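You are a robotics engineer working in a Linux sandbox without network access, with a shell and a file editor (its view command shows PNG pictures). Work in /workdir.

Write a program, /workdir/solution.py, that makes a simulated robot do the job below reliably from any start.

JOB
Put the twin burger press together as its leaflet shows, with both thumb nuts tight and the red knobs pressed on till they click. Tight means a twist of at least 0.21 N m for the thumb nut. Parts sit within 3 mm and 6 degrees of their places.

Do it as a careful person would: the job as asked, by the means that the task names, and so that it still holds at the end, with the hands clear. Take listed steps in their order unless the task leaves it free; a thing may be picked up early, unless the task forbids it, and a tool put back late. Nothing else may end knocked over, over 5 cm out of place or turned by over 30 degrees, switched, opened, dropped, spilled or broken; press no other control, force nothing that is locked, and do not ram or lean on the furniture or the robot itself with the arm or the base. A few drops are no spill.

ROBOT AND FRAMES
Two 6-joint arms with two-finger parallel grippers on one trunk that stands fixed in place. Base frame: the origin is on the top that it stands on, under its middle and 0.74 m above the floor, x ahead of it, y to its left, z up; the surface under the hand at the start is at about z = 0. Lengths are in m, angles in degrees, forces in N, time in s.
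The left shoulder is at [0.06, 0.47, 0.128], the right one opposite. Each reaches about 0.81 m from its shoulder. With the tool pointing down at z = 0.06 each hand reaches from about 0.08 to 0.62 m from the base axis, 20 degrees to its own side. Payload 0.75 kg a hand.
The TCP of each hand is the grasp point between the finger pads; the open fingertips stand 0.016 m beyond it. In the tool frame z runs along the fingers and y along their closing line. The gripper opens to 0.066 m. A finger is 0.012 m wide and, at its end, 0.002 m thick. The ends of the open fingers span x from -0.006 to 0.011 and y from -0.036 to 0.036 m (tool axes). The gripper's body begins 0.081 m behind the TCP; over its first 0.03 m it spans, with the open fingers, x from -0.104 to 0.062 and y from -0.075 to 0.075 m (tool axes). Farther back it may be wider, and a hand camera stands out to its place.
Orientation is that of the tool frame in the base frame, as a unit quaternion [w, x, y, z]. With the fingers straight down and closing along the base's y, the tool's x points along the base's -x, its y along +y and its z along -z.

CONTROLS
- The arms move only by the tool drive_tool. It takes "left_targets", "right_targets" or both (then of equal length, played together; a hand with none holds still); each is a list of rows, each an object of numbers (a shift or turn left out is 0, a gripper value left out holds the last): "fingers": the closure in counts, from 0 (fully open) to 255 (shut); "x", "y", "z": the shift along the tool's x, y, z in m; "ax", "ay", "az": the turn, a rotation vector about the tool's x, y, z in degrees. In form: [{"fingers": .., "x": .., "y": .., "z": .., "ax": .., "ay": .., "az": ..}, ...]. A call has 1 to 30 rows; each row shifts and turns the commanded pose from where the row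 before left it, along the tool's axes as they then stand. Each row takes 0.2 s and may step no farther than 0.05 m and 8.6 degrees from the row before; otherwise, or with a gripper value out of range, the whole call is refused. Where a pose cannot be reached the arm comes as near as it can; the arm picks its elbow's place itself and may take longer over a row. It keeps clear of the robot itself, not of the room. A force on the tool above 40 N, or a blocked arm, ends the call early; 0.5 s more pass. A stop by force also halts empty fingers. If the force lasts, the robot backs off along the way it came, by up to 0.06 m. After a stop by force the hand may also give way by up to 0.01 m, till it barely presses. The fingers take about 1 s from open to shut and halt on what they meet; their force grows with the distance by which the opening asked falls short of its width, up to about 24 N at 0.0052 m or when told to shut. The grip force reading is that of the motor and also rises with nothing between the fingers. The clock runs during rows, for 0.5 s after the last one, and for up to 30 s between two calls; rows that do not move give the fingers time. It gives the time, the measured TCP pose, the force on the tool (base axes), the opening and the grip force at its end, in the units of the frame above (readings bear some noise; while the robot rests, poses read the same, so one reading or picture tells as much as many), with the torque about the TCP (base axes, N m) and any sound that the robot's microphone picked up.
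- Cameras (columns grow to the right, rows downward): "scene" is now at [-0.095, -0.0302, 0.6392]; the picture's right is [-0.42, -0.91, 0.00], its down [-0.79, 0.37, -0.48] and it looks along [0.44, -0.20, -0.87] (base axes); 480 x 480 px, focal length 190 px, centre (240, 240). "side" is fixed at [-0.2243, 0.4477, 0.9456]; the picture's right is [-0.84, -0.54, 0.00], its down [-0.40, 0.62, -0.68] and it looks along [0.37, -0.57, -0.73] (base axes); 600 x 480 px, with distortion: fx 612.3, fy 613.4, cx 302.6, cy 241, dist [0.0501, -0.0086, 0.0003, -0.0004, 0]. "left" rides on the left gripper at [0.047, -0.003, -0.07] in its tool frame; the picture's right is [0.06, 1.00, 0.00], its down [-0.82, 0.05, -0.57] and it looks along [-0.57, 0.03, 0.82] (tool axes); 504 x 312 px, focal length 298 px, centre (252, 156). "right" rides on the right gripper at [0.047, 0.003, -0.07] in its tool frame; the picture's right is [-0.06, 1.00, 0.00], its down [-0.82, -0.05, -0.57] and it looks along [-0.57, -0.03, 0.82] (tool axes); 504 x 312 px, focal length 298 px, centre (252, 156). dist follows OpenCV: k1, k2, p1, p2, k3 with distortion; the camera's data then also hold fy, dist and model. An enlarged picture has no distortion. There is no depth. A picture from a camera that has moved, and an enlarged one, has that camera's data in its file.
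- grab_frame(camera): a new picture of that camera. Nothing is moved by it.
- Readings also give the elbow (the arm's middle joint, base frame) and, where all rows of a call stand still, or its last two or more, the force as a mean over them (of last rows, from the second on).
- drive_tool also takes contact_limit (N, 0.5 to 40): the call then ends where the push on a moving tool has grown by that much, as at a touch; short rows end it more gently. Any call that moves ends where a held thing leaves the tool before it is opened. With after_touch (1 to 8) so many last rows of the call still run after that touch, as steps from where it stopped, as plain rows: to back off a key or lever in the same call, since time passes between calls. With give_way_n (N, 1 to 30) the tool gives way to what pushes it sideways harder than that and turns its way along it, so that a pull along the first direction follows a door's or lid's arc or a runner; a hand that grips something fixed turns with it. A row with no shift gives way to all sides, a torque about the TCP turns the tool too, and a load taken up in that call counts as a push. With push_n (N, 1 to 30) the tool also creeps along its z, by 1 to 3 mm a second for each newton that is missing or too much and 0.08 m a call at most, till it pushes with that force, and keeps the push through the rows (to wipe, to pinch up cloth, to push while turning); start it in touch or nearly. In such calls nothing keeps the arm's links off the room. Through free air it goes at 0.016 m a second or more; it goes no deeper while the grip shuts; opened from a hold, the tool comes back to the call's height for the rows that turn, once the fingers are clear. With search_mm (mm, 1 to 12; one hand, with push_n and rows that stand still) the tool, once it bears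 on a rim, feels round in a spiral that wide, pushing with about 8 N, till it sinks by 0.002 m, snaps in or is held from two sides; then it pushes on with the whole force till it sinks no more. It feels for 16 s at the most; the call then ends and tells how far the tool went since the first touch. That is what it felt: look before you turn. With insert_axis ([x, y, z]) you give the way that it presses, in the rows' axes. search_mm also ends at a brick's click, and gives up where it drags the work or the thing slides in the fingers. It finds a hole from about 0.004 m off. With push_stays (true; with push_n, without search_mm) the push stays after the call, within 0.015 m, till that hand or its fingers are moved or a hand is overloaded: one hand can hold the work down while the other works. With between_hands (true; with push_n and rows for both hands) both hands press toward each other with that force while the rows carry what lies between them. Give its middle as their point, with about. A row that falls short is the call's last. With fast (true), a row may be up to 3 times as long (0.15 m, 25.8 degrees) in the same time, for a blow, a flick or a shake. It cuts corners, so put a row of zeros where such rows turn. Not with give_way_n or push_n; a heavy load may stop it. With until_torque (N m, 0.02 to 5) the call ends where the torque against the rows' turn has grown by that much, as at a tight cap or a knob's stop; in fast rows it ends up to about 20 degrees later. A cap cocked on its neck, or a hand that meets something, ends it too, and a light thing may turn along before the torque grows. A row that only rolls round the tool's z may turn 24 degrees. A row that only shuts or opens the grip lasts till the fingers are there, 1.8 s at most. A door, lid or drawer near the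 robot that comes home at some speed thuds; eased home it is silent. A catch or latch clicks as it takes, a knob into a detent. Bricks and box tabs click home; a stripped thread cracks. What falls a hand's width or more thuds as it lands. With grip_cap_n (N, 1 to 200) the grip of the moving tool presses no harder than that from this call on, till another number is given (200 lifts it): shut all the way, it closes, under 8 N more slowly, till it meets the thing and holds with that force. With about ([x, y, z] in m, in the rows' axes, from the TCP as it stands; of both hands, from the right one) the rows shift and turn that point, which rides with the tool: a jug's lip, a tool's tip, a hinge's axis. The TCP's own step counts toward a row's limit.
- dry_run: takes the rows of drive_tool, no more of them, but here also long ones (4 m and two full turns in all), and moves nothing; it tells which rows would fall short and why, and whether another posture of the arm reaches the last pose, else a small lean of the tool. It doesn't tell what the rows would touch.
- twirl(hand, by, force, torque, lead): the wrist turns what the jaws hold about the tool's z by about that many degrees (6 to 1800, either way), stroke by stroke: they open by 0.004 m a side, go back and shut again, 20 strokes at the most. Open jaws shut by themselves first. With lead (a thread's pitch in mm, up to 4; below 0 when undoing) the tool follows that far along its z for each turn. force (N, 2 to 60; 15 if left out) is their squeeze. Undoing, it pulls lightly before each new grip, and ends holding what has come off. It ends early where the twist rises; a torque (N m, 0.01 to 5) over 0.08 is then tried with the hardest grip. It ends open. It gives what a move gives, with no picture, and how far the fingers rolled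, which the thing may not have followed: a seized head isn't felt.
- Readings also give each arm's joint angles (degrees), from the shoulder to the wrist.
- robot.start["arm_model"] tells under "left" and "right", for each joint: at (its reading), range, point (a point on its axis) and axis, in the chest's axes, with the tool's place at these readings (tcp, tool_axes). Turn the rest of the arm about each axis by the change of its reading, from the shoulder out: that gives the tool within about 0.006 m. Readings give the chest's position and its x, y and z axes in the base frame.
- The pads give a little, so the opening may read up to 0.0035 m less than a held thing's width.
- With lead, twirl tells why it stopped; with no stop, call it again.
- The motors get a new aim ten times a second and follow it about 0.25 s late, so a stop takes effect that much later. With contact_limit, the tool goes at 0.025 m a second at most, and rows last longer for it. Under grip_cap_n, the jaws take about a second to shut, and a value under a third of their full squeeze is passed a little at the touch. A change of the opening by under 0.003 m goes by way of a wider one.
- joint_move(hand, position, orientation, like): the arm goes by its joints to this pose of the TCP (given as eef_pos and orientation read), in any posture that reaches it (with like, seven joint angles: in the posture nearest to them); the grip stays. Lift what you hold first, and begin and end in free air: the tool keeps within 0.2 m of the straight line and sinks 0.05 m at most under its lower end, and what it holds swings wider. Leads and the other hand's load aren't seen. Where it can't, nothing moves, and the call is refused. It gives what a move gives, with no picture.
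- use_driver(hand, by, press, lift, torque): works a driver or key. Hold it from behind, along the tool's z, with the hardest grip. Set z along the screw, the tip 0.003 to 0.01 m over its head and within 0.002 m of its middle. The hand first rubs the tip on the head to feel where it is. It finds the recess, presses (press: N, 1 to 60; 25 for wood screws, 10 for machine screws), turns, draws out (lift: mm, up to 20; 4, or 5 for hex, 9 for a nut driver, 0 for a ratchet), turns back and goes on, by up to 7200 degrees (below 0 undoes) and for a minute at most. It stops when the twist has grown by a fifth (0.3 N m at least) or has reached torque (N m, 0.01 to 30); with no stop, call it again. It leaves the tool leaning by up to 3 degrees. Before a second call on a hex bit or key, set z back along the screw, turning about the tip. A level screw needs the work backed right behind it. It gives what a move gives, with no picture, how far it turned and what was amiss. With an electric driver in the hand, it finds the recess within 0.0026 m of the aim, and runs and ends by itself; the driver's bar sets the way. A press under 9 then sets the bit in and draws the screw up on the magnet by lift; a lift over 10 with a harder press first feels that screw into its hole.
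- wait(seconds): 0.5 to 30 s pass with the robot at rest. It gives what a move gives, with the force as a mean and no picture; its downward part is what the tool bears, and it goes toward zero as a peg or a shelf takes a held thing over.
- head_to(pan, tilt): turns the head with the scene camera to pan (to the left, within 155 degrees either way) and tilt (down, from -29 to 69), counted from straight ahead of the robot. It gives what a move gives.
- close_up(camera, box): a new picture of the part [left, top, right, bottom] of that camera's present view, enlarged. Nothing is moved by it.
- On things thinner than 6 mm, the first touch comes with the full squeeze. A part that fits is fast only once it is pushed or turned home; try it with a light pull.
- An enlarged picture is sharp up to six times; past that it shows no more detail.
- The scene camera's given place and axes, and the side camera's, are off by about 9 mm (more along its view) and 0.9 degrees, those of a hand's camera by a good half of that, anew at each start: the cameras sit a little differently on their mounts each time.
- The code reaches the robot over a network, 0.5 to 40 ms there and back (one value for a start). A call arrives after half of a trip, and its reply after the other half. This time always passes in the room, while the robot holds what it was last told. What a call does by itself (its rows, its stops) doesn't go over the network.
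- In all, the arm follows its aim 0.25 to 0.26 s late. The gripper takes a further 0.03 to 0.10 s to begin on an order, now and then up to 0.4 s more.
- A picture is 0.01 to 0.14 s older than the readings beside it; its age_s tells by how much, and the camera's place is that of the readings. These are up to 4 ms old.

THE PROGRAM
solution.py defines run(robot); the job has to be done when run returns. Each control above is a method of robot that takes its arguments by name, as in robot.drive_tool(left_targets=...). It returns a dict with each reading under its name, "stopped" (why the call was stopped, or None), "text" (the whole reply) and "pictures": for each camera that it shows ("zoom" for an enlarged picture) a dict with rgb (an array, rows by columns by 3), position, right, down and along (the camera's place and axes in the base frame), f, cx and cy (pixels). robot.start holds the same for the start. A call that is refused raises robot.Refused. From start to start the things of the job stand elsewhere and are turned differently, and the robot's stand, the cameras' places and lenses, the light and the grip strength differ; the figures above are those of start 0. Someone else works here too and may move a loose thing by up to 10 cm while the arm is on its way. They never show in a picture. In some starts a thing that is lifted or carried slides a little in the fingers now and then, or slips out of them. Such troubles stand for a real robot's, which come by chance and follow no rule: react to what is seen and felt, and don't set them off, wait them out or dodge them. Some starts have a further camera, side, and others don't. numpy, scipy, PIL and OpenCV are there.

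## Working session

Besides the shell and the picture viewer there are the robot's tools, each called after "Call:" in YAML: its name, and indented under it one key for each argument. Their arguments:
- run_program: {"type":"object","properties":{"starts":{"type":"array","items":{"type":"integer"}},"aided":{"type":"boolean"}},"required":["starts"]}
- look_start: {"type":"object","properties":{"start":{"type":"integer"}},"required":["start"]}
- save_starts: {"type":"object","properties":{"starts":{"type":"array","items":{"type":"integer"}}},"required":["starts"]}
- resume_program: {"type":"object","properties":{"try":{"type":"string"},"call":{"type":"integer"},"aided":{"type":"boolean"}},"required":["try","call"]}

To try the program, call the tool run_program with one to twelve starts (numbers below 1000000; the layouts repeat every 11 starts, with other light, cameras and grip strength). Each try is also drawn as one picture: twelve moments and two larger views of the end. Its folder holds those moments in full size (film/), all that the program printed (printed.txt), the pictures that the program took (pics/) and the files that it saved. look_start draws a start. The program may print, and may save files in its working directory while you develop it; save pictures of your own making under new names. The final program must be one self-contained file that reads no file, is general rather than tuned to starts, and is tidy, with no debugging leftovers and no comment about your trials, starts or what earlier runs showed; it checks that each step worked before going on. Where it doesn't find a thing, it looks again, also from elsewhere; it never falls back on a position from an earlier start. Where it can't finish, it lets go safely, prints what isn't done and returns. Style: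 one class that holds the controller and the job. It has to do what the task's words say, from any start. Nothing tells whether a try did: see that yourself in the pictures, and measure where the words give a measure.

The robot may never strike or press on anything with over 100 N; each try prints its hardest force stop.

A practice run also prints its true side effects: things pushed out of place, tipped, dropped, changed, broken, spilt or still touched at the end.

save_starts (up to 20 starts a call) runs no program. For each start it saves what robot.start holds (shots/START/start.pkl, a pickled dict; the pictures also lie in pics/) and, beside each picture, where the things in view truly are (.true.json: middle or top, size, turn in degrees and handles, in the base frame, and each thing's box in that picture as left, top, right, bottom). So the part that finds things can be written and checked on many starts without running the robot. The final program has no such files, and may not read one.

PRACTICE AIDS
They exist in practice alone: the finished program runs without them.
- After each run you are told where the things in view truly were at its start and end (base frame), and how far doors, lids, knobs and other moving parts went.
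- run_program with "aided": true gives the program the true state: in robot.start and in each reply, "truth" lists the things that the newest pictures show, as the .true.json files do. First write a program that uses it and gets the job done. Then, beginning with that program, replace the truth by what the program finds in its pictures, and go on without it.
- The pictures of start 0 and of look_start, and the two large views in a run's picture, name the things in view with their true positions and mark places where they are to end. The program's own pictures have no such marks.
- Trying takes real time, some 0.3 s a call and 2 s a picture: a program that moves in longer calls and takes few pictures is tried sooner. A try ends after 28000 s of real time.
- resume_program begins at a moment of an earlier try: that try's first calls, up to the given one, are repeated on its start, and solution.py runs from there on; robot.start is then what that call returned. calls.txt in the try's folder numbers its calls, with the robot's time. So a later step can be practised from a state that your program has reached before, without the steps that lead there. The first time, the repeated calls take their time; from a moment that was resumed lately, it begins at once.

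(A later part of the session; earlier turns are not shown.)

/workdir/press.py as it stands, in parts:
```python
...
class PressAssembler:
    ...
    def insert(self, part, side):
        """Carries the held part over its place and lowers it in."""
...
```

```bash
cd /workdir && cat > solution.py <<'E'
import sys; sys.path.insert(0,'/workdir/dev')
from wrap import run
E
```

```text
(no output)
```

Call:
run_program:
  starts: [7,8]

```text
start 7: the program ran to its end; ended at 1074 s after 619 calls; force stops 0; side effects: none; picture: runs/009_start7/film.png
truly, at the start (base frame, m): press base middle [0.306, -0.248, 0.051], turned -95.0 degrees; press bridge middle [0.203, -0.233, 0.005], turned -88.0 degrees; mould ring middle [0.071, -0.191, 0.016], turned 72.0 degrees; mould disc middle [0.234, -0.063, 0.005], turned 45.0 degrees; press plunger middle [0.517, -0.5, 0.047], turned 49.0 degrees; mould ring middle [0.415, -0.185, 0.016], turned -125.0 degrees; mould disc middle [0.358, 0.071, 0.005], turned 88.0 degrees; press plunger middle [0.421, -0.475, 0.047], turned 48.0 degrees; thumb nut middle [0.219, -0.429, 0.008], turned 157.0 degrees; push knob middle [0.415, -0.279, 0.013], turned 158.0 degrees; thumb nut middle [0.43, -0.342, 0.008], turned -112.0 degrees; push knob middle [0.248, -0.572, 0.013], turned -147.0 degrees; mustard jar middle [0.34, 0.515, 0.053], turned -93.0 degrees; pump stand middle [0.333, 0.36, 0.02], turned -90.0 degrees; ketchup jar middle [0.24, 0.515, 0.053], turned -86.0 degrees; pump barrel middle [0.419, 0.215, 0.067], turned 90.0 degrees
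truly, at the end (base frame, m): press base middle [0.303, -0.248, 0.051], turned -93.0 degrees; press bridge middle [0.302, -0.247, 0.085], turned -93.0 degrees; mould ring middle [0.301, -0.283, 0.033], turned 29.0 degrees; mould disc middle [0.305, -0.21, 0.022], turned 29.0 degrees; press plunger middle [0.3, -0.282, 0.074], turned 121.0 degrees; mould ring middle [0.305, -0.211, 0.033], turned 140.0 degrees; mould disc middle [0.301, -0.283, 0.022], turned -84.0 degrees; press plunger middle [0.305, -0.211, 0.074], turned -29.0 degrees; thumb nut middle [0.298, -0.336, 0.097], turned 36.0 degrees; push knob middle [0.305, -0.211, 0.125], turned 48.0 degrees; thumb nut middle [0.308, -0.16, 0.097], turned 116.0 degrees; push knob middle [0.3, -0.282, 0.125], turned -147.0 degrees; mustard jar middle [0.34, 0.515, 0.053], turned -93.0 degrees; pump stand middle [0.333, 0.36, 0.02], turned -90.0 degrees; pump barrel middle [0.419, 0.215, 0.067], turned 90.0 degrees; pump barrel middle [0.371, 0.215, 0.067], turned 90.0 degrees

start 8: the program ran to its end; ended at 46 s after 45 calls; force stops 0; side effects: none; picture: runs/009_start8/film.png
truly, at the start (base frame, m): press base middle [0.211, -0.104, 0.051], turned 1.0 degrees; press bridge middle [0.085, -0.288, 0.005], turned 87.0 degrees; mould ring middle [0.39, -0.023, 0.016], turned -26.0 degrees; mould disc middle [0.432, -0.178, 0.005], turned 141.0 degrees; press plunger middle [0.312, -0.355, 0.047], turned 84.0 degrees; mould ring middle [0.437, -0.334, 0.016], turned 105.0 degrees; mould disc middle [0.297, 0.008, 0.005], turned 84.0 degrees; press plunger middle [0.23, -0.541, 0.047], turned -53.0 degrees; thumb nut middle [0.457, -0.443, 0.008], turned -173.0 degrees; push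 knob middle [0.184, -0.352, 0.013], turned 67.0 degrees; thumb nut middle [0.201, -0.442, 0.008], turned 54.0 degrees; push knob middle [0.3, -0.28, 0.013], turned -126.0 degrees; pump spout middle [0.309, 0.128, 0.011], turned -90.0 degrees; pump plunger middle [0.275, 0.215, 0.061], turned 90.0 degrees; pump plunger middle [0.323, 0.215, 0.061], turned 90.0 degrees; pump barrel middle [0.371, 0.215, 0.067], turned 90.0 degrees
truly, at the end (base frame, m): press base middle [0.211, -0.104, 0.051], turned 1.0 degrees; press bridge middle [0.085, -0.288, 0.005], turned 87.0 degrees; mould ring middle [0.39, -0.023, 0.016], turned -26.0 degrees; mould disc middle [0.432, -0.178, 0.005], turned 141.0 degrees; press plunger middle [0.312, -0.355, 0.047], turned 84.0 degrees; mould ring middle [0.437, -0.334, 0.016], turned 105.0 degrees; mould disc middle [0.297, 0.008, 0.005], turned 84.0 degrees; press plunger middle [0.23, -0.541, 0.047], turned -53.0 degrees; thumb nut middle [0.457, -0.443, 0.008], turned -173.0 degrees; push knob middle [0.184, -0.352, 0.013], turned 67.0 degrees; thumb nut middle [0.201, -0.442, 0.008], turned 54.0 degrees; push knob middle [0.3, -0.28, 0.013], turned -126.0 degrees; pump spout middle [0.309, 0.128, 0.011], turned -90.0 degrees; pump barrel middle [0.371, 0.215, 0.067], turned 90.0 degrees; pump plunger middle [0.323, 0.215, 0.061], turned 90.0 degrees; pump plunger middle [0.275, 0.215, 0.061], turned 90.0 degrees
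FAILED RuntimeError('the ring is not where it was')
```

```bash
cd /workdir/runs; sed -n 1,75p 009_start7/log.txt | cut -c1-190; echo; grep -n -E "CALL|DRY|!!|errors" 009_start7/log.txt | cut -c1-420 | head -40
```

```text
   0    0.0  >> survey
   1    2.4   move 7 to [ 340. -440.  270.] err [ 0.4  0.6 -2.2] dq [ 0.26  0.2   0.23 -0.2  -0.18  0.35] F [-0.5 -0.2 -2.2]
   9    3.4   fit#1 base 0.79 at [ 322.7 -250.7    0. ] d [-2.1 -0.3  0. ] tilt [ 0. -0.]
   9    3.4   fit#2 bridge 0.98 at [ 220.8 -235.6    0. ] d [-2.3 -0.6  0. ] tilt [-0.  0.]
   9    3.4   fit#3 plunger 0.74 at [ 440.4 -475.6    0. ] d [ 2.7 -2.   0. ] tilt [-0. -0.]
   9    3.4   fit#4 plunger 0.71 at [ 538.8 -501.7   -0. ] d [-7.7  5.7 -0. ] tilt [0. 0.]
   9    3.4   fit#5 disc 0.74 at [254.9 -65.8  -0. ] d [ 2.3 -3.6 -0. ] tilt [ 0. -0.]
   9    3.4   fit#6 disc 0.91 at [376.4  70.6  -0. ] d [-3.2 -4.6 -0. ] tilt [-0. -0.]
   9    3.4   fit#7 ring 0.89 at [  90.3 -193.9    0. ] d [2.  0.1 0. ] tilt [-0.  0.]
   9    3.4   fit#8 ring 0.77 at [ 434.7 -185.3    0. ] d [-4.3  0.2  0. ] tilt [-0. -0.]
   9    3.4   fit#9 nut 0.91 at [ 239.3 -430.9   -0. ] d [ 2.4  2.2 -0. ] tilt [ 0. -0.]
   9    3.4   fit#10 nut 0.89 at [ 450.1 -343.6   -0. ] d [-1.7  1.2 -0. ] tilt [ 0. -0.]
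   9    3.4   fit#11 knob 0.96 at [ 435.5 -280.6   -0. ] d [-3.   1.1 -0. ] tilt [-0.  0.]
   9    3.4   fit#12 knob 0.96 at [ 269.7 -574.7   -0. ] d [ 1.5  2.6 -0. ] tilt [-0.  0.]
   9    3.4  >> calibrate
  10    8.7   grip 24 -> 24.4
  13   10.3   grip 66 -> 65.3
  15   10.3   fit#13 fingers 0.95 at [ 340.7 -438.9  270.1] d [-0.  0. -0.] tilt [0.1 0.1] in hand [0. 0. 0.]
  16   10.3   choose q [ 42.8   2.   89.1  -0.   88.9 143.2] lean 0 room 8.17
  17   17.2   move 28 to [ 331.3 -218.7  220. ] err [-0.5  0.5 -1.2] dq [ 0.3   0.09  0.12 -0.34 -0.08 -0.02] F [-1.8 -1.7 -1.8]
  20   17.2   choose q [ 56.3  -6.5 101.1 -10.   84.9  87.6] lean 10 room 7.16
  21   21.1   move 13 to [ 269.9 -217.6  211.6] err [ 0.7 -0.6 -1.4] dq [ 0.01  0.36 -0.1  -0.29  0.31  0.4 ] F [2.8 2.8 1.4]
  24   21.1   choose q [39.6  4.1 86.5  0.  99.4  0. ] lean 10 room 7.54
  25   26.1   move 19 to [ 326.7 -249.3  222.7] err [ 1.6 -0.   2.4] dq [-0.36 -0.27 -0.2   0.33 -0.28 -0.5 ] F [-1.8 -1.6 -2.5]
  28   26.1   choose q [ 39.6 -33.9 128.6  -0.   65.3   0. ] lean 20 room 1.93
  29   29.2   move 10 to [ 252.3 -310.8  197.6] err [-2.1 -1.1  1. ] dq [ 0.31 -0.61  0.2  -0.25  0.26  0.21] F [2.3 1.4 1.9]
  32   29.2   choose q [ 45.1  -0.1  91.8  -9.   92.7 -64.6] lean 10 room 8.54
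  33   33.4   move 15 to [ 325.1 -248.8  222.7] err [ 0.5  1.  -3.4] dq [ 0.    0.45  0.11  0.1  -0.21  0.15] F [-1.  -1.   0.1]
  36   33.4   choose q [  36.4    2.    89.1    0.    88.9 -143.2] lean 0 room 8.94
  37   37.9   move 17 to [ 357.6 -250.4  220. ] err [ 1.2 -0.5  1.1] dq [-0.22  0.09 -0.32  0.09  0.16 -0.27] F [-2.9 -1.1 -1.3]
  39   37.9   fit#14 base 0.89 at [ 305.5 -261.1   -0. ] d [-20.1 -10.9  -0. ] tilt [-0. -0.]
  39   37.9   fit#15 base 0.90 at [ 303.9 -260.5   -0. ] d [-1.6  0.6 -0. ] tilt [-0.  -0.1]
  39   37.9  >> fit_part ring 1
  39   37.9   >> take ring
  40   37.9    choose q [37.4 25.9 92.1 -0.  62.   0. ] lean 0 room 1.63
  41   41.1    grip 66 -> 65.3
  43   48.5    move 29 to [ 417.3 -197.2  103. ] err [ 0.9 -0.8  0.1] dq [-0.2   0.08 -0.14  0.1   0.13 -0.37] F [-1.1 -1.2  0.8]
  45   48.5    fit#16 ring 0.94 at [ 415.7 -201.9   -0. ] d [ 0.7 -2.9  0. ] tilt [ 0. -0.]
  46   51.2    move 8 to [ 418.1 -200.1   60. ] err [-0.2 -0.7 -0.2] dq [-0.03 -0.1   0.21 -0.05 -0.14  0.48] F [0.8 0.3 1.5]
  48   51.2    fit#17 ring 0.98 at [ 415.6 -202.2    0. ] d [-0.  -0.3  0. ] tilt [ 0. -0.]
  49   52.4    grip 66 -> 65.3
  50   53.5    move 1 to [ 418.  -200.4   58.9] err [-1.  -0.5 -0.8] dq [ 0.01  0.02  0.14  0.02  0.08 -0.26] F [0.3 1.1 2. ]
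  51   54.8    move 1 to [ 417.9 -200.3   58.1] err [-0.9  0.5 -1. ] dq [ 0.17  0.19 -0.11 -0.14  0.24  0.46] F [-0.6  0.3  0.7]
  52   55.9    move 1 to [ 418.  -200.3   57.2] err [-0.1 -0.4 -0.3] dq [-0.01 -0.06  0.17 -0.06 -0.17 -0.14] F [-1.3 -0.5  0.8]
  53   58.2    move 7 to [ 418.  -200.4   34. ] err [3.3 0.2 2.6] dq [-0.21  0.08 -0.7  -0.05  0.36 -0.27] F [0.7 1.1 1.4]
  54   60.4    move 6 to [ 418.  -200.4   31. ] err [-0.9 -0.3 -1. ] dq [ 0.03 -0.16  0.49  0.02 -0.51  0.1 ] F [ 0.2 -0.2  0.6]
  55   62.0    grip 0 -> 58.7
  56   64.4    move 7 to [ 416.9 -200.8   64.8] err [-0.8  0.3 -7.9] dq [ 0.07  1.07 -0.09  0.04 -0.09  0.34] F [-0.1 -0.6 -2.2]
  57   64.4    fit#18 ring 0.94 at [ 414.  -202.2   27.1] d [-0.1 -0.2 -0. ] tilt [0.9 0. ] in hand [ 2.3 -0.1 29.9]
  57   64.4   >> insert ring 1
  58   64.4    choose q [ 44.3   8.2 116.2   0.1  55.9 103.3] lean 0 room 0.87
  60   72.1    move 30 to [ 309.2 -226.6   87.9] err [-0.2  0.5  6.1] dq [ 0.01 -1.24  0.31  0.13 -0.35 -0.34] F [-1.6 -2.4 -0.8]
  61   72.1    fit#19 ring 0.95 at [ 308.  -223.7   64.1] d [ 0.  0. -0.] tilt [-0.6 -1. ] in hand [ 2.3 -0.1 29.9]
  61   72.1    fit#20 base 0.87 at [ 304.1 -260.8   -0. ] d [ 0.2 -0.3 -0. ] tilt [-0.  -0.1]
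  62   74.4    move 6 to [ 309.3 -227.    64.9] err [0.8 1.7 0.5] dq [ 0.26  0.46 -0.74 -0.31  0.67  0.23] F [0.1 1.3 0.5]
  63   74.4    fit#21 ring 0.92 at [ 308.7 -223.7   35.5] d [-0.  -0.1 -0.1] tilt [0.1 0.4] in hand [ 2.3 -0.2 30. ]
  63   74.4    fit#22 base 0.89 at [ 304.1 -260.8   -0. ] d [-0. -0.  0.] tilt [-0.  -0.1]
  64   76.7    move 6 to [ 309.3 -227.    56. ] err [ 0.3 -2.1 -0.6] dq [-0.31  0.    0.14  0.04  0.11 -0.15] F [ 0.  -0.1  0.6]
  65   77.9    move 1 to [ 309.3 -227.    55.4] err [ 0.4  0.2 -0.5] dq [-0.03  0.04  0.06  0.02 -0.24 -0.06] F [ 0.5 -0.1  1.5]
  66   79.0    move 1 to [ 309.4 -227.1   54.9] err [-0.   0.4 -0.2] dq [-0.01  0.01  0.04  0.13 -0.14  0.29] F [-0.4  0.2  0.7]
  67   80.2    move 1 to [ 309.3 -227.1   54.7] err [-0.2 -0.1 -0.3] dq [ 0.06 -0.06  0.15 -0.12 -0.19  0.1 ] F [-0.6  1.5  0.5]
  68   82.5    move 7 to [ 309.3 -227.    45.5] err [0.5 0.3 1.3] dq [-0.1   0.03 -0.33  0.15  0.44 -0.4 ] F [-1.  -0.1  8.7]
  68   82.5    miss [0.5 1.3 0.2]
  69   82.5    fit#23 ring 0.94 at [ 308.5 -224.8   16.9] d [ 0.1 -0.   0.1] tilt [ 0.  -0.2] in hand [ 2.3 -0.1 29.9]
  69   82.5    fit#24 base 0.86 at [ 303.9 -260.9   -0. ] d [-0.2 -0.1  0. ] tilt [ 0.  -0.1]
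  69   82.5    miss [ 0.8 -0.2  0.1]
  69   82.5   >> let_go ring base
  70   84.1    grip 60 -> 60.1
  71   86.8    move 9 to [ 309.6 -227.5   96.8] err [-0.6 -0.8 -3.8] dq [ 0.02  0.39  0.3  -0.09 -0.26 -0.1 ] F [ 0.4 -0.7 -1.5]
  73   86.8   fit#25 ring 0.98 at [ 307.5 -225.4   17.1] d [-0.3 -0.3  0. ] tilt [ 0.1 -0.1]
  73   86.8  >> fit_part ring -1
  73   86.8   >> take ring
  74   86.8    choose q [ 87.8  -1.9 133.4  -0.   48.5   0. ] lean 0 room 2.57
  75   88.2    grip 66 -> 66.0
  77   96.5    move 25 to [  70.7 -196.1  103. ] err [-0.7 -0.4 -0.2] dq [ 0.33 -0.15  0.19 -0.28 -0.17  0.38] F [-0.7  1.9 -0.9]

476: 438  581.3    CALL twirl {'hand': 'right', 'by': 1800, 'force': 15, 'torque': 0.3, 'lead': 1.25} None fingers rolled: 920.0 | strokes: 6
478: 440  642.8    CALL twirl {'hand': 'right', 'by': 1800, 'force': 15, 'torque': 0.3, 'lead': 1.25} None fingers rolled: 910.0 | strokes: 6
480: 442  710.9    CALL twirl {'hand': 'right', 'by': 1800, 'force': 15, 'torque': 0.3, 'lead': 1.25} the twist at the wrist rose to the torque asked for fingers rolled: 442.0 | strokes: 5 | stopped: the twist at the wrist rose to the torque asked for
550: 506  839.8    CALL twirl {'hand': 'right', 'by': 1800, 'force': 15, 'torque': 0.3, 'lead': 1.25} None fingers rolled: 1100.0 | strokes: 7
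552: 508  900.5    CALL twirl {'hand': 'right', 'by': 1800, 'force': 15, 'torque': 0.3, 'lead': 1.25} None fingers rolled: 900.0 | strokes: 6
554: 510  955.4    CALL twirl {'hand': 'right', 'by': 1800, 'force': 15, 'torque': 0.3, 'lead': 1.25} the twist at the wrist rose to the torque asked for fingers rolled: 396.0 | strokes: 6 | stopped: the twist at the wrist rose to the torque asked for
619: 571 1018.0    CALL drive_tool {'push_n': 25} None right joints allow a turn about the tool's z of: [50.0, -300.0] | heard: snap
662: 614 1066.4    CALL drive_tool {'push_n': 25} None right joints allow a turn about the tool's z of: [200.0, -140.0] | heard: snap
668: 619 1074.0  errors [-1.1 -0.   0.3 -3.5  2.6  0.8] [-2.7  2.8 -0.1] wall -0.6625000000000041 real 1732.793422460556
```

```bash
cd /workdir/runs; grep -v move 009_start8/log.txt | cut -c1-170 | sed -n 12,45p
```

```text
  10    4.1   fit#11 knob 0.97 at [ 158.9 -360.    -0. ] d [-3.  -1.1 -0. ] tilt [-0. -0.]
  10    4.1   fit#12 knob 0.96 at [ 274.9 -288.5   -0. ] d [ 0.9 -1.  -0. ] tilt [-0.  0.]
  10    4.1  >> calibrate
  11    9.5   grip 24 -> 24.3
  14   11.1   grip 66 -> 66.0
  16   11.1   fit#13 fingers 0.96 at [ 339.8 -439.4  270.6] d [-0.  0.  0.] tilt [-0.1  0.1] in hand [ 0.  0. -0.]
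  17   11.1   choose q [ 73.4   8.7  80.4  -0.   90.9 142.9] lean 0 room 4.78
  21   17.8   choose q [ 85.6  -0.2  94.  -10.   85.4  85.8] lean 10 room 2.99
  25   22.1   choose q [ 70.5  11.   77.4   0.  101.6  -0. ] lean 10 room 5.05
  29   26.8   choose q [ 70.5 -26.7 123.9   0.   62.9  -0. ] lean 20 room 1.06
  33   30.0   choose q [ 75.4   6.5  83.4  -9.1  94.3 -65.4] lean 10 room 3.12
  37   34.3   choose q [  67.6    8.7   80.4    0.    90.9 -142.9] lean 0 room 5.90
  40   38.8   fit#14 base 0.87 at [ 199.3 -101.6   -0. ] d [12.4 10.9 -0. ] tilt [ 0.1 -0. ]
  40   38.8   fit#15 base 0.88 at [ 201.9 -101.8   -0. ] d [ 2.7 -0.2 -0. ] tilt [ 0.2 -0.1]
  40   38.8  >> fit_part ring 1
  40   38.8   >> take ring
  41   38.8    DRY ow 1: the arm would meet the other arm; short by 0.01 m and 7.0 degrees; no clear posture reaches the last pose from here; it does with the tool turned
  41   38.8    choose q [54.6 47.5 53.2 -0.  79.3  0. ] lean 0 room 1.67
  42   42.0    grip 66 -> 66.0
  45   45.9    fit#16 ring 0.00 at [380.3 -18.9   0. ] d [0. 0. 0.] tilt [-0. -0.]
  45   45.9    !! take the ring is not where it was
  45   45.9   !! fit_part the ring is not where it was
  45   45.9  Traceback (most recent call last):
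  File "/workdir/dev/wrap.py", line 61, in run
    try: A.assemble()
         ~~~~~~~~~~^^
  File "/workdir/press.py", line 1007, in assemble
    self.fit_part(kind, side)
    ~~~~~~~~~~~~~^^^^^^^^^^^^
  File "/workdir/dev/wrap.py", line 53, in f
    try: return getattr(super(Dev,s),name)(*a,**k)
                ~~~~~~~~~~~~~~~~~~~~~~~~~~^^^^^^^^
  File "/workdir/press.py", line 977, in fit_part
    self.take(part)
```

```bash
cd /workdir; ls; ls runs; cat build.sh; wc -l src/*; cat src/a_head.py
```

```text
__pycache__
build.sh
dev
mont.py
pics
press.py
runs
shots
solution.py
src
start0
tmp
002_start1
003_start0
004_start0
005_start0
006_start0
006_start2
006_start5
007_start1
007_start10
007_start11
007_start12
007_start2
007_start3
007_start4
007_start5
007_start6
007_start7
007_start8
007_start9
008_start0
008_start3
008_start9
009_start7
009_start8
cd /workdir && cat src/[a-z]_*.py > press.py && python3 -c "import press"
  240 src/a_head.py
  260 src/b_est.py
  124 src/c_find.py
  152 src/d_move.py
  236 src/e_job.py
 1012 total
"""Assembles the twin burger press with the right arm.

The head camera surveys the table. The hand camera then fits edge models of the parts to its
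pictures, and one Kalman filter keeps the parts' poses together with the errors of the arm and of
the camera mounts. Lengths are in metres and angles in radians; the shape tables are in millimetres.
"""
import itertools
import time
from types import SimpleNamespace

import cv2
import numpy as np
from scipy import ndimage
from scipy.spatial.transform import Rotation

MM, DEG = 1e-3, np.pi / 180
EX, EY, EZ = np.eye(3)


def pose(place=(0, 0, 0), turn=(0, 0, 0)):
    """The 4 x 4 pose with this origin and rotation vector."""
    result = np.eye(4)
    result[:3, :3] = cv2.Rodrigues(np.asarray(turn, float))[0]
    result[:3, 3] = place
    return result


def turn_of(frame):
    return Rotation.from_matrix(frame[:3, :3]).as_rotvec()


def apply(frame, points):
    return np.asarray(points) @ frame[:3, :3].T + frame[:3, 3]


def inverse(frame):
    return np.linalg.inv(frame)


def unit(vectors):
    return vectors / (np.linalg.norm(vectors, axis=-1, keepdims=True) + 1e-12)


def wrap(angle, period=2 * np.pi):
    return (angle + period / 2) % period - period / 2


def heading(vector):
    return np.arctan2(vector[1], vector[0])


def twists(frame):
    """World twists (shift, turn) of unit shifts along and unit turns about a frame's axes."""
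    axes, origin = frame[:3, :3], frame[:3, 3]
    return np.block([[axes, np.cross(origin, axes.T).T], [np.zeros((3, 3)), axes]])


# An edge is a list of samples: point, tangent, the normals of the two faces that meet there and the
# radius of its rounding. An edge with normals counts only where it is part of the outline.

def samples(points, tangents, first=(0, 0, 0), second=(0, 0, 0), rounding=0.):
    columns = np.broadcast_arrays(points * MM, tangents, first, second)
    return np.column_stack([*columns, np.full(len(points), rounding * MM)])


def rim(radius, z, x=0, facing=0, rounding=0.):
    angles = np.linspace(0, 2 * np.pi, int(20 + 2 * radius), endpoint=False)
    out = np.column_stack([np.cos(angles), np.sin(angles), 0 * angles])
    points = (radius - rounding) * out + [x, 0, z - facing * rounding]
    return samples(points, np.cross(EZ, out), out * abs(facing), facing * EZ, rounding)


def line(start, end, first=(0, 0, 0), second=(0, 0, 0), rounding=0., step=4):
    start, end = np.array(start, float), np.array(end, float)
    count = max(3, int(np.linalg.norm(end - start) / step))
    return samples(np.linspace(start, end, count), unit(end - start), first, second, rounding)


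def rod(radius, low, high, x=0):
    ends = (x, 0, low), (x, 0, high)
    return np.vstack([line(*ends, rounding=radius), line(*ends[::-1], rounding=radius)])


def border(half_x, half_y, z, facing=0, rounding=0.):
    sides = []
    for out, along, reach, span in (EX, EY, half_x, half_y), (EY, EX, half_y, half_x):
        for sign in 1, -1:
            middle = sign * out * (reach - rounding) + (z - facing * rounding) * EZ
            run = along * (span - rounding - 2)
            sides.append(line(middle - run, middle + run, sign * out * abs(facing), facing * EZ, rounding))
    return sides


def shape(edges, tubes=(), slab=None, **facts):
    """Each edge is matched as one feature. Tubes (x, radius, bore, low, high) and a slab (half x, half y,
    height) are the solid parts."""
    features = np.concatenate([np.full(len(edge), number) for number, edge in enumerate(edges)])
    return SimpleNamespace(edges=np.vstack(edges), features=features, tubes=np.reshape(tubes, (-1, 5)) * MM,
                           slab=None if slab is None else np.array(slab) * MM, **facts)


def finger(side):
    """The outline of a fingertip as the hand camera sees it, drawn at an opening of twice HALF_GAP."""
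    strokes = np.array([[[-9.6, 2.1, -6.3], [-1.9, 0, 14.8]], [[-0.6, -0.15, 15.8], [7.6, -0.05, 15.9]],
                        [[9.05, 3.4, 12], [11.85, 10.25, -2.8]]])
    return np.vstack([line(*stroke, step=1.1) for stroke in (strokes + HALF_GAP * EY) * [1, side, 1]])


HALF_GAP = 10
SEATS, POSTS = (-36, 36), (-88, 88)
SHAPES = {
    "fingers": shape([finger(1), finger(-1)]),
    "base": shape(
        border(104.85, 44.8, 16.85, 1, 2.55)
        + [np.vstack([rim(30.5, 17.4, x), rim(32.1, 22.85, x), rim(34.2, 22.85, x)]) for x in SEATS]
        + [np.vstack([rim(8.05, 80.25, x), rim(3, 102.3, x), rod(7.95, 30, 76, x), rod(3.95, 84, 99, x)])
           for x in POSTS],
        [(x, 34.5, 31, 17, 22) for x in SEATS] + [(x, 8, 0, 17, 80) for x in POSTS]
        + [(x, 3.7, 0, 80, 101.5) for x in POSTS], (103.8, 43.8, 16)),
    "ring": shape([np.vstack([rim(29.75, 32.05), rim(27, 31), rim(27, 1.2), rod(30.15, 3, 29)])],
                  [(0, 30, 27, 0, 31)]),
    "disc": shape([np.vstack([rim(26.2, 10.1, 0, 1, 2.1), rim(26.2, -0.1, 0, -1, 2.1)])], [(0, 25.6, 0, 0.6, 9.4)]),
    "plunger": shape([np.vstack([rim(26.3, 16), rim(26.3, 0.1, 0, -1, 2)]),
                      np.vstack([rod(6, 22, 78), rim(6.05, 80.9, 0, 1), rod(4, 83, 92), rim(2.8, 94.6)])],
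                     [(0, 25.8, 0, 1, 16), (0, 6, 0, 16, 80), (0, 3.8, 0, 80, 93)]),
    "bridge": shape(border(101.95, 13.85, 9.75) + [rim(6.8, 9.75, x) for x in SEATS]
                    + [rim(4.65, 9.75, x) for x in POSTS], slab=(102, 14, 10)),
    "nut": shape([np.vstack([rim(14.55, 15.05), rim(4.15, 15.05), rim(14.3, 4.3, 0, -1)])],
                 [(0, 14.3, 4.2, 4.5, 15), (0, 10, 4.2, 0, 4.5)]),
    "knob": shape([np.vstack([rim(15.8, 23.85, 0, 1, 3.3), rim(15.8, 12.9, 0, -1, 1.5), rim(9.7, 0, 0, -1)])],
                  [(0, 15.3, 0, 13.5, 22), (0, 9.7, 0, 0, 13.5)]),
}

# How each kind shows from above: its colour, the height of the face that has it, and that face's
# size as a radius or as half length and half width.
FACES = {"base": ("green", 17, (105, 45)), "bridge": ("pale", 10, (102, 14)), "plunger": ("pale", 13, 26),
         "disc": ("pale", 10, 26), "ring": ("pale", 32, 28.5), "nut": ("dark", 12, 15), "knob": ("red", 19, 16)}

# The parts in the leaflet's order. On the part: the width that the fingers hold, its height, the
# height of the fingertips and how far ahead of the tool's axis it is held. The most that the hand may
# lean with it. Above the table: where its underside first meets the press, the steps down from
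# there, the depth to which the hand brings it and where it rests. Its distance from the press's middle.
HANDLING = {kind: SimpleNamespace(**dict(zip(
    ("width", "height", "grip", "ahead", "lean", "entry", "steps", "depth", "rest", "pitch"), row)))
    for kind, row in {
        "ring": (60, 32, 15, 3, 18, 23, (15.5,), 17, 17, 36),
        "disc": (52, 10, 4.2, 3, 0, 49, (44.5,), 45.5, 17, 36),
        "plunger": (12, 95, 66, 3, 18, 49, (42, 25.5), 27, 27, 36),
        "bridge": (28, 10, 2.5, 3, 18, 121.5, (115, 104.5, 96, 78.5), 80, 80, 0),
        "nut": (29.5, 15, 6, 0.5, 0, 102.5, (98.5,), 101, 90, 88),
        "knob": (32, 26, 13, 3, 6, 121.5, (113,), 116, 109, 36)}.items()}

# The share of its edges that a newly found thing must show, where it differs from the usual.
CERTAIN = {"plunger": 0.45, "bridge": 0.75, "knob": 0.72}

# Doubts about a pose: sideways and upward in mm, tilt and turn in degrees.
LYING, SLID, NUDGED = (8, 0.05, 0.05, 4), (2, 2, 3, 3), (0.7, 0, 0, 0.4)

SHOULDER = np.array([0.06, -0.47, 0.128])
LINKS = np.array([SHOULDER, [0, 0, 0], [0.05955, 0, 0.3], [0, 0, 0.3], [0, 0, 0], [0, 0, 0]])
AXES = np.array([EZ, EY, EY, EZ, EY, EZ])
TOOL_LENGTH, TIP, OPEN = 0.2, 0.016, 0.066
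MOUNT = pose([0.0473, 0.0028, -0.07], np.array([-26.88, -28.52, 90.17]) * DEG)

# The outline of one finger in the tool's frame, with y counted outward from its pad.
FINGER = np.array([[-26, 6.7, -52], [-1.55, -0.15, 15.8], [8.55, -0.05, 15.9], [8.3, 1.7, 15.9], [15.2, 18.2, -20],
                   [25.8, 6.8, -46.7], [22, 34, -50]])

# The joints' limits, and how far each must be led to overcome its friction.
LIMITS = np.array([[-170, -100, 24, -170, 12, -170], [170, 66, 172, 170, 122, 170]]) * DEG
FRICTION = np.array([0.13, 0.75, 0.33, 0.18, 0.13, 0.18]) * DEG

# Balls (x, y, z, radius) that enclose a finger, with y counted from its pad, and the rest of the hand.
FINGER_BALLS = np.array([[0.5, 1.5, 14, 2], [6.5, 1.5, 14, 2], [-2, 4.5, 3, 4], [7, 4.5, 3, 4], [-4, 8, -12, 7],
                         [7, 8, -12, 7], [-8, 13, -30, 11], [9, 13, -30, 11], [-12, 18, -55, 15], [12, 18, -55, 15]])
HAND_BALLS = np.array([[x, y, -97, 17] for x in (-25, 10) for y in (-60, -30, 0, 30, 60)]
                      + [[47, 0, -77, 16], [-80, 0, -106, 27], [-55, 0, -115, 25], [0, 0, -135, 36], [0, 0, -195, 36]])

# The robot's own shoulder and neck: x, y, radius and height.
COLUMNS = np.array([[0.06, -0.47, 0.07, 0.17], [-0.06, -0.47, 0.055, 0.09], [0, 0, 0.048, 0.04], [-0.01, 0, 0.035, 0.7]])

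# Where the filter's state keeps the errors of the arm's joints and of the two cameras' mounts.
# Six entries for each thing follow.
JOINTS, HAND_CAMERA, HEAD_CAMERA = slice(0, 6), slice(6, 12), slice(12, 18)

# The map of the table: rows run along x and columns along y.
CELL = 1.5 * MM
MAP_X, MAP_Y = np.arange(-0.12, 0.70, CELL), np.arange(-0.76, 0.32, CELL)
GRID = np.dstack(np.meshgrid(MAP_X, MAP_Y, 0, indexing="ij"))
WORK_AREA = (abs(GRID[..., 0] - 0.28) < 0.36) & (GRID[..., 1] < 0.24)
VOXEL = 4 * CELL


def chain(joints):
    """The frames of the arm's six joints and of the tool; joints may be a stack of postures."""
    joints = np.asarray(joints)
    frame, frames = np.eye(4), []
    for link, axis, angle in zip(LINKS, AXES, np.moveaxis(joints, -1, 0)):
        step = np.tile(pose(link), angle.shape + (1, 1))
        i, j = (0, 1) if axis[2] else (2, 0)
        step[..., i, i] = step[..., j, j] = np.cos(angle)
        step[..., j, i], step[..., i, j] = np.sin(angle), -np.sin(angle)
        frame = frame @ step
        frames.append(frame)
    return frames + [frame @ pose(TOOL_LENGTH * EZ)]


def solve_arm(tool):
    """The elbow-up posture for a tool pose, or for a stack of them; stretched where out of reach."""
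    wrist = tool[..., :3, 3] - TOOL_LENGTH * tool[..., :3, 2] - SHOULDER
    upper, fore, crank = np.linalg.norm(LINKS[2]), LINKS[3, 2], np.arctan2(LINKS[2, 0], LINKS[2, 2])
    waist, out = np.arctan2(wrist[..., 1], wrist[..., 0]), np.hypot(wrist[..., 0], wrist[..., 1])
    bend = np.arccos(np.clip((out ** 2 + wrist[..., 2] ** 2 - upper ** 2 - fore ** 2) / (2 * upper * fore), -1, 1))
    pitch = np.arctan2(out, wrist[..., 2]) - np.arctan2(fore * np.sin(bend), upper + fore * np.cos(bend))
    arm = np.stack([waist, pitch - crank, bend + crank], -1)
    forearm = chain(np.concatenate([arm, 0 * arm], -1))[2]
    rest = np.swapaxes(forearm[..., :3, :3], -1, -2) @ tool[..., :3, :3]
    hand = [np.arctan2(rest[..., 1, 2], rest[..., 0, 2]), np.arccos(np.clip(rest[..., 2, 2], -1, 1)),
            np.arctan2(rest[..., 2, 1], -rest[..., 2, 0])]
    return np.concatenate([arm, np.stack(hand, -1)], -1)


def blend(start, end, count):
    """Poses on the straight way from one to another, the first left out."""
    turn = turn_of(inverse(start) @ end)
    return np.array([pose((end - start)[:3, 3] * share) @ start @ pose(turn=turn * share)
                     for share in np.arange(1, count + 1) / count])


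def pointing(place, yaw, lean=0., local=(0, 0, 0)):
    """The tool pose, fingers down, that has its point local at this place; a lean tips them along the yaw."""
    return pose(place, yaw * EZ) @ pose(turn=(np.pi - lean) * EY) @ pose(-np.asarray(local))


def sample(image, points):
    """Interpolated values of an image at points given as (column, row)."""
    points = np.asarray(points, np.float32)
    return cv2.remap(image, points[..., 0], points[..., 1], cv2.INTER_LINEAR)
```

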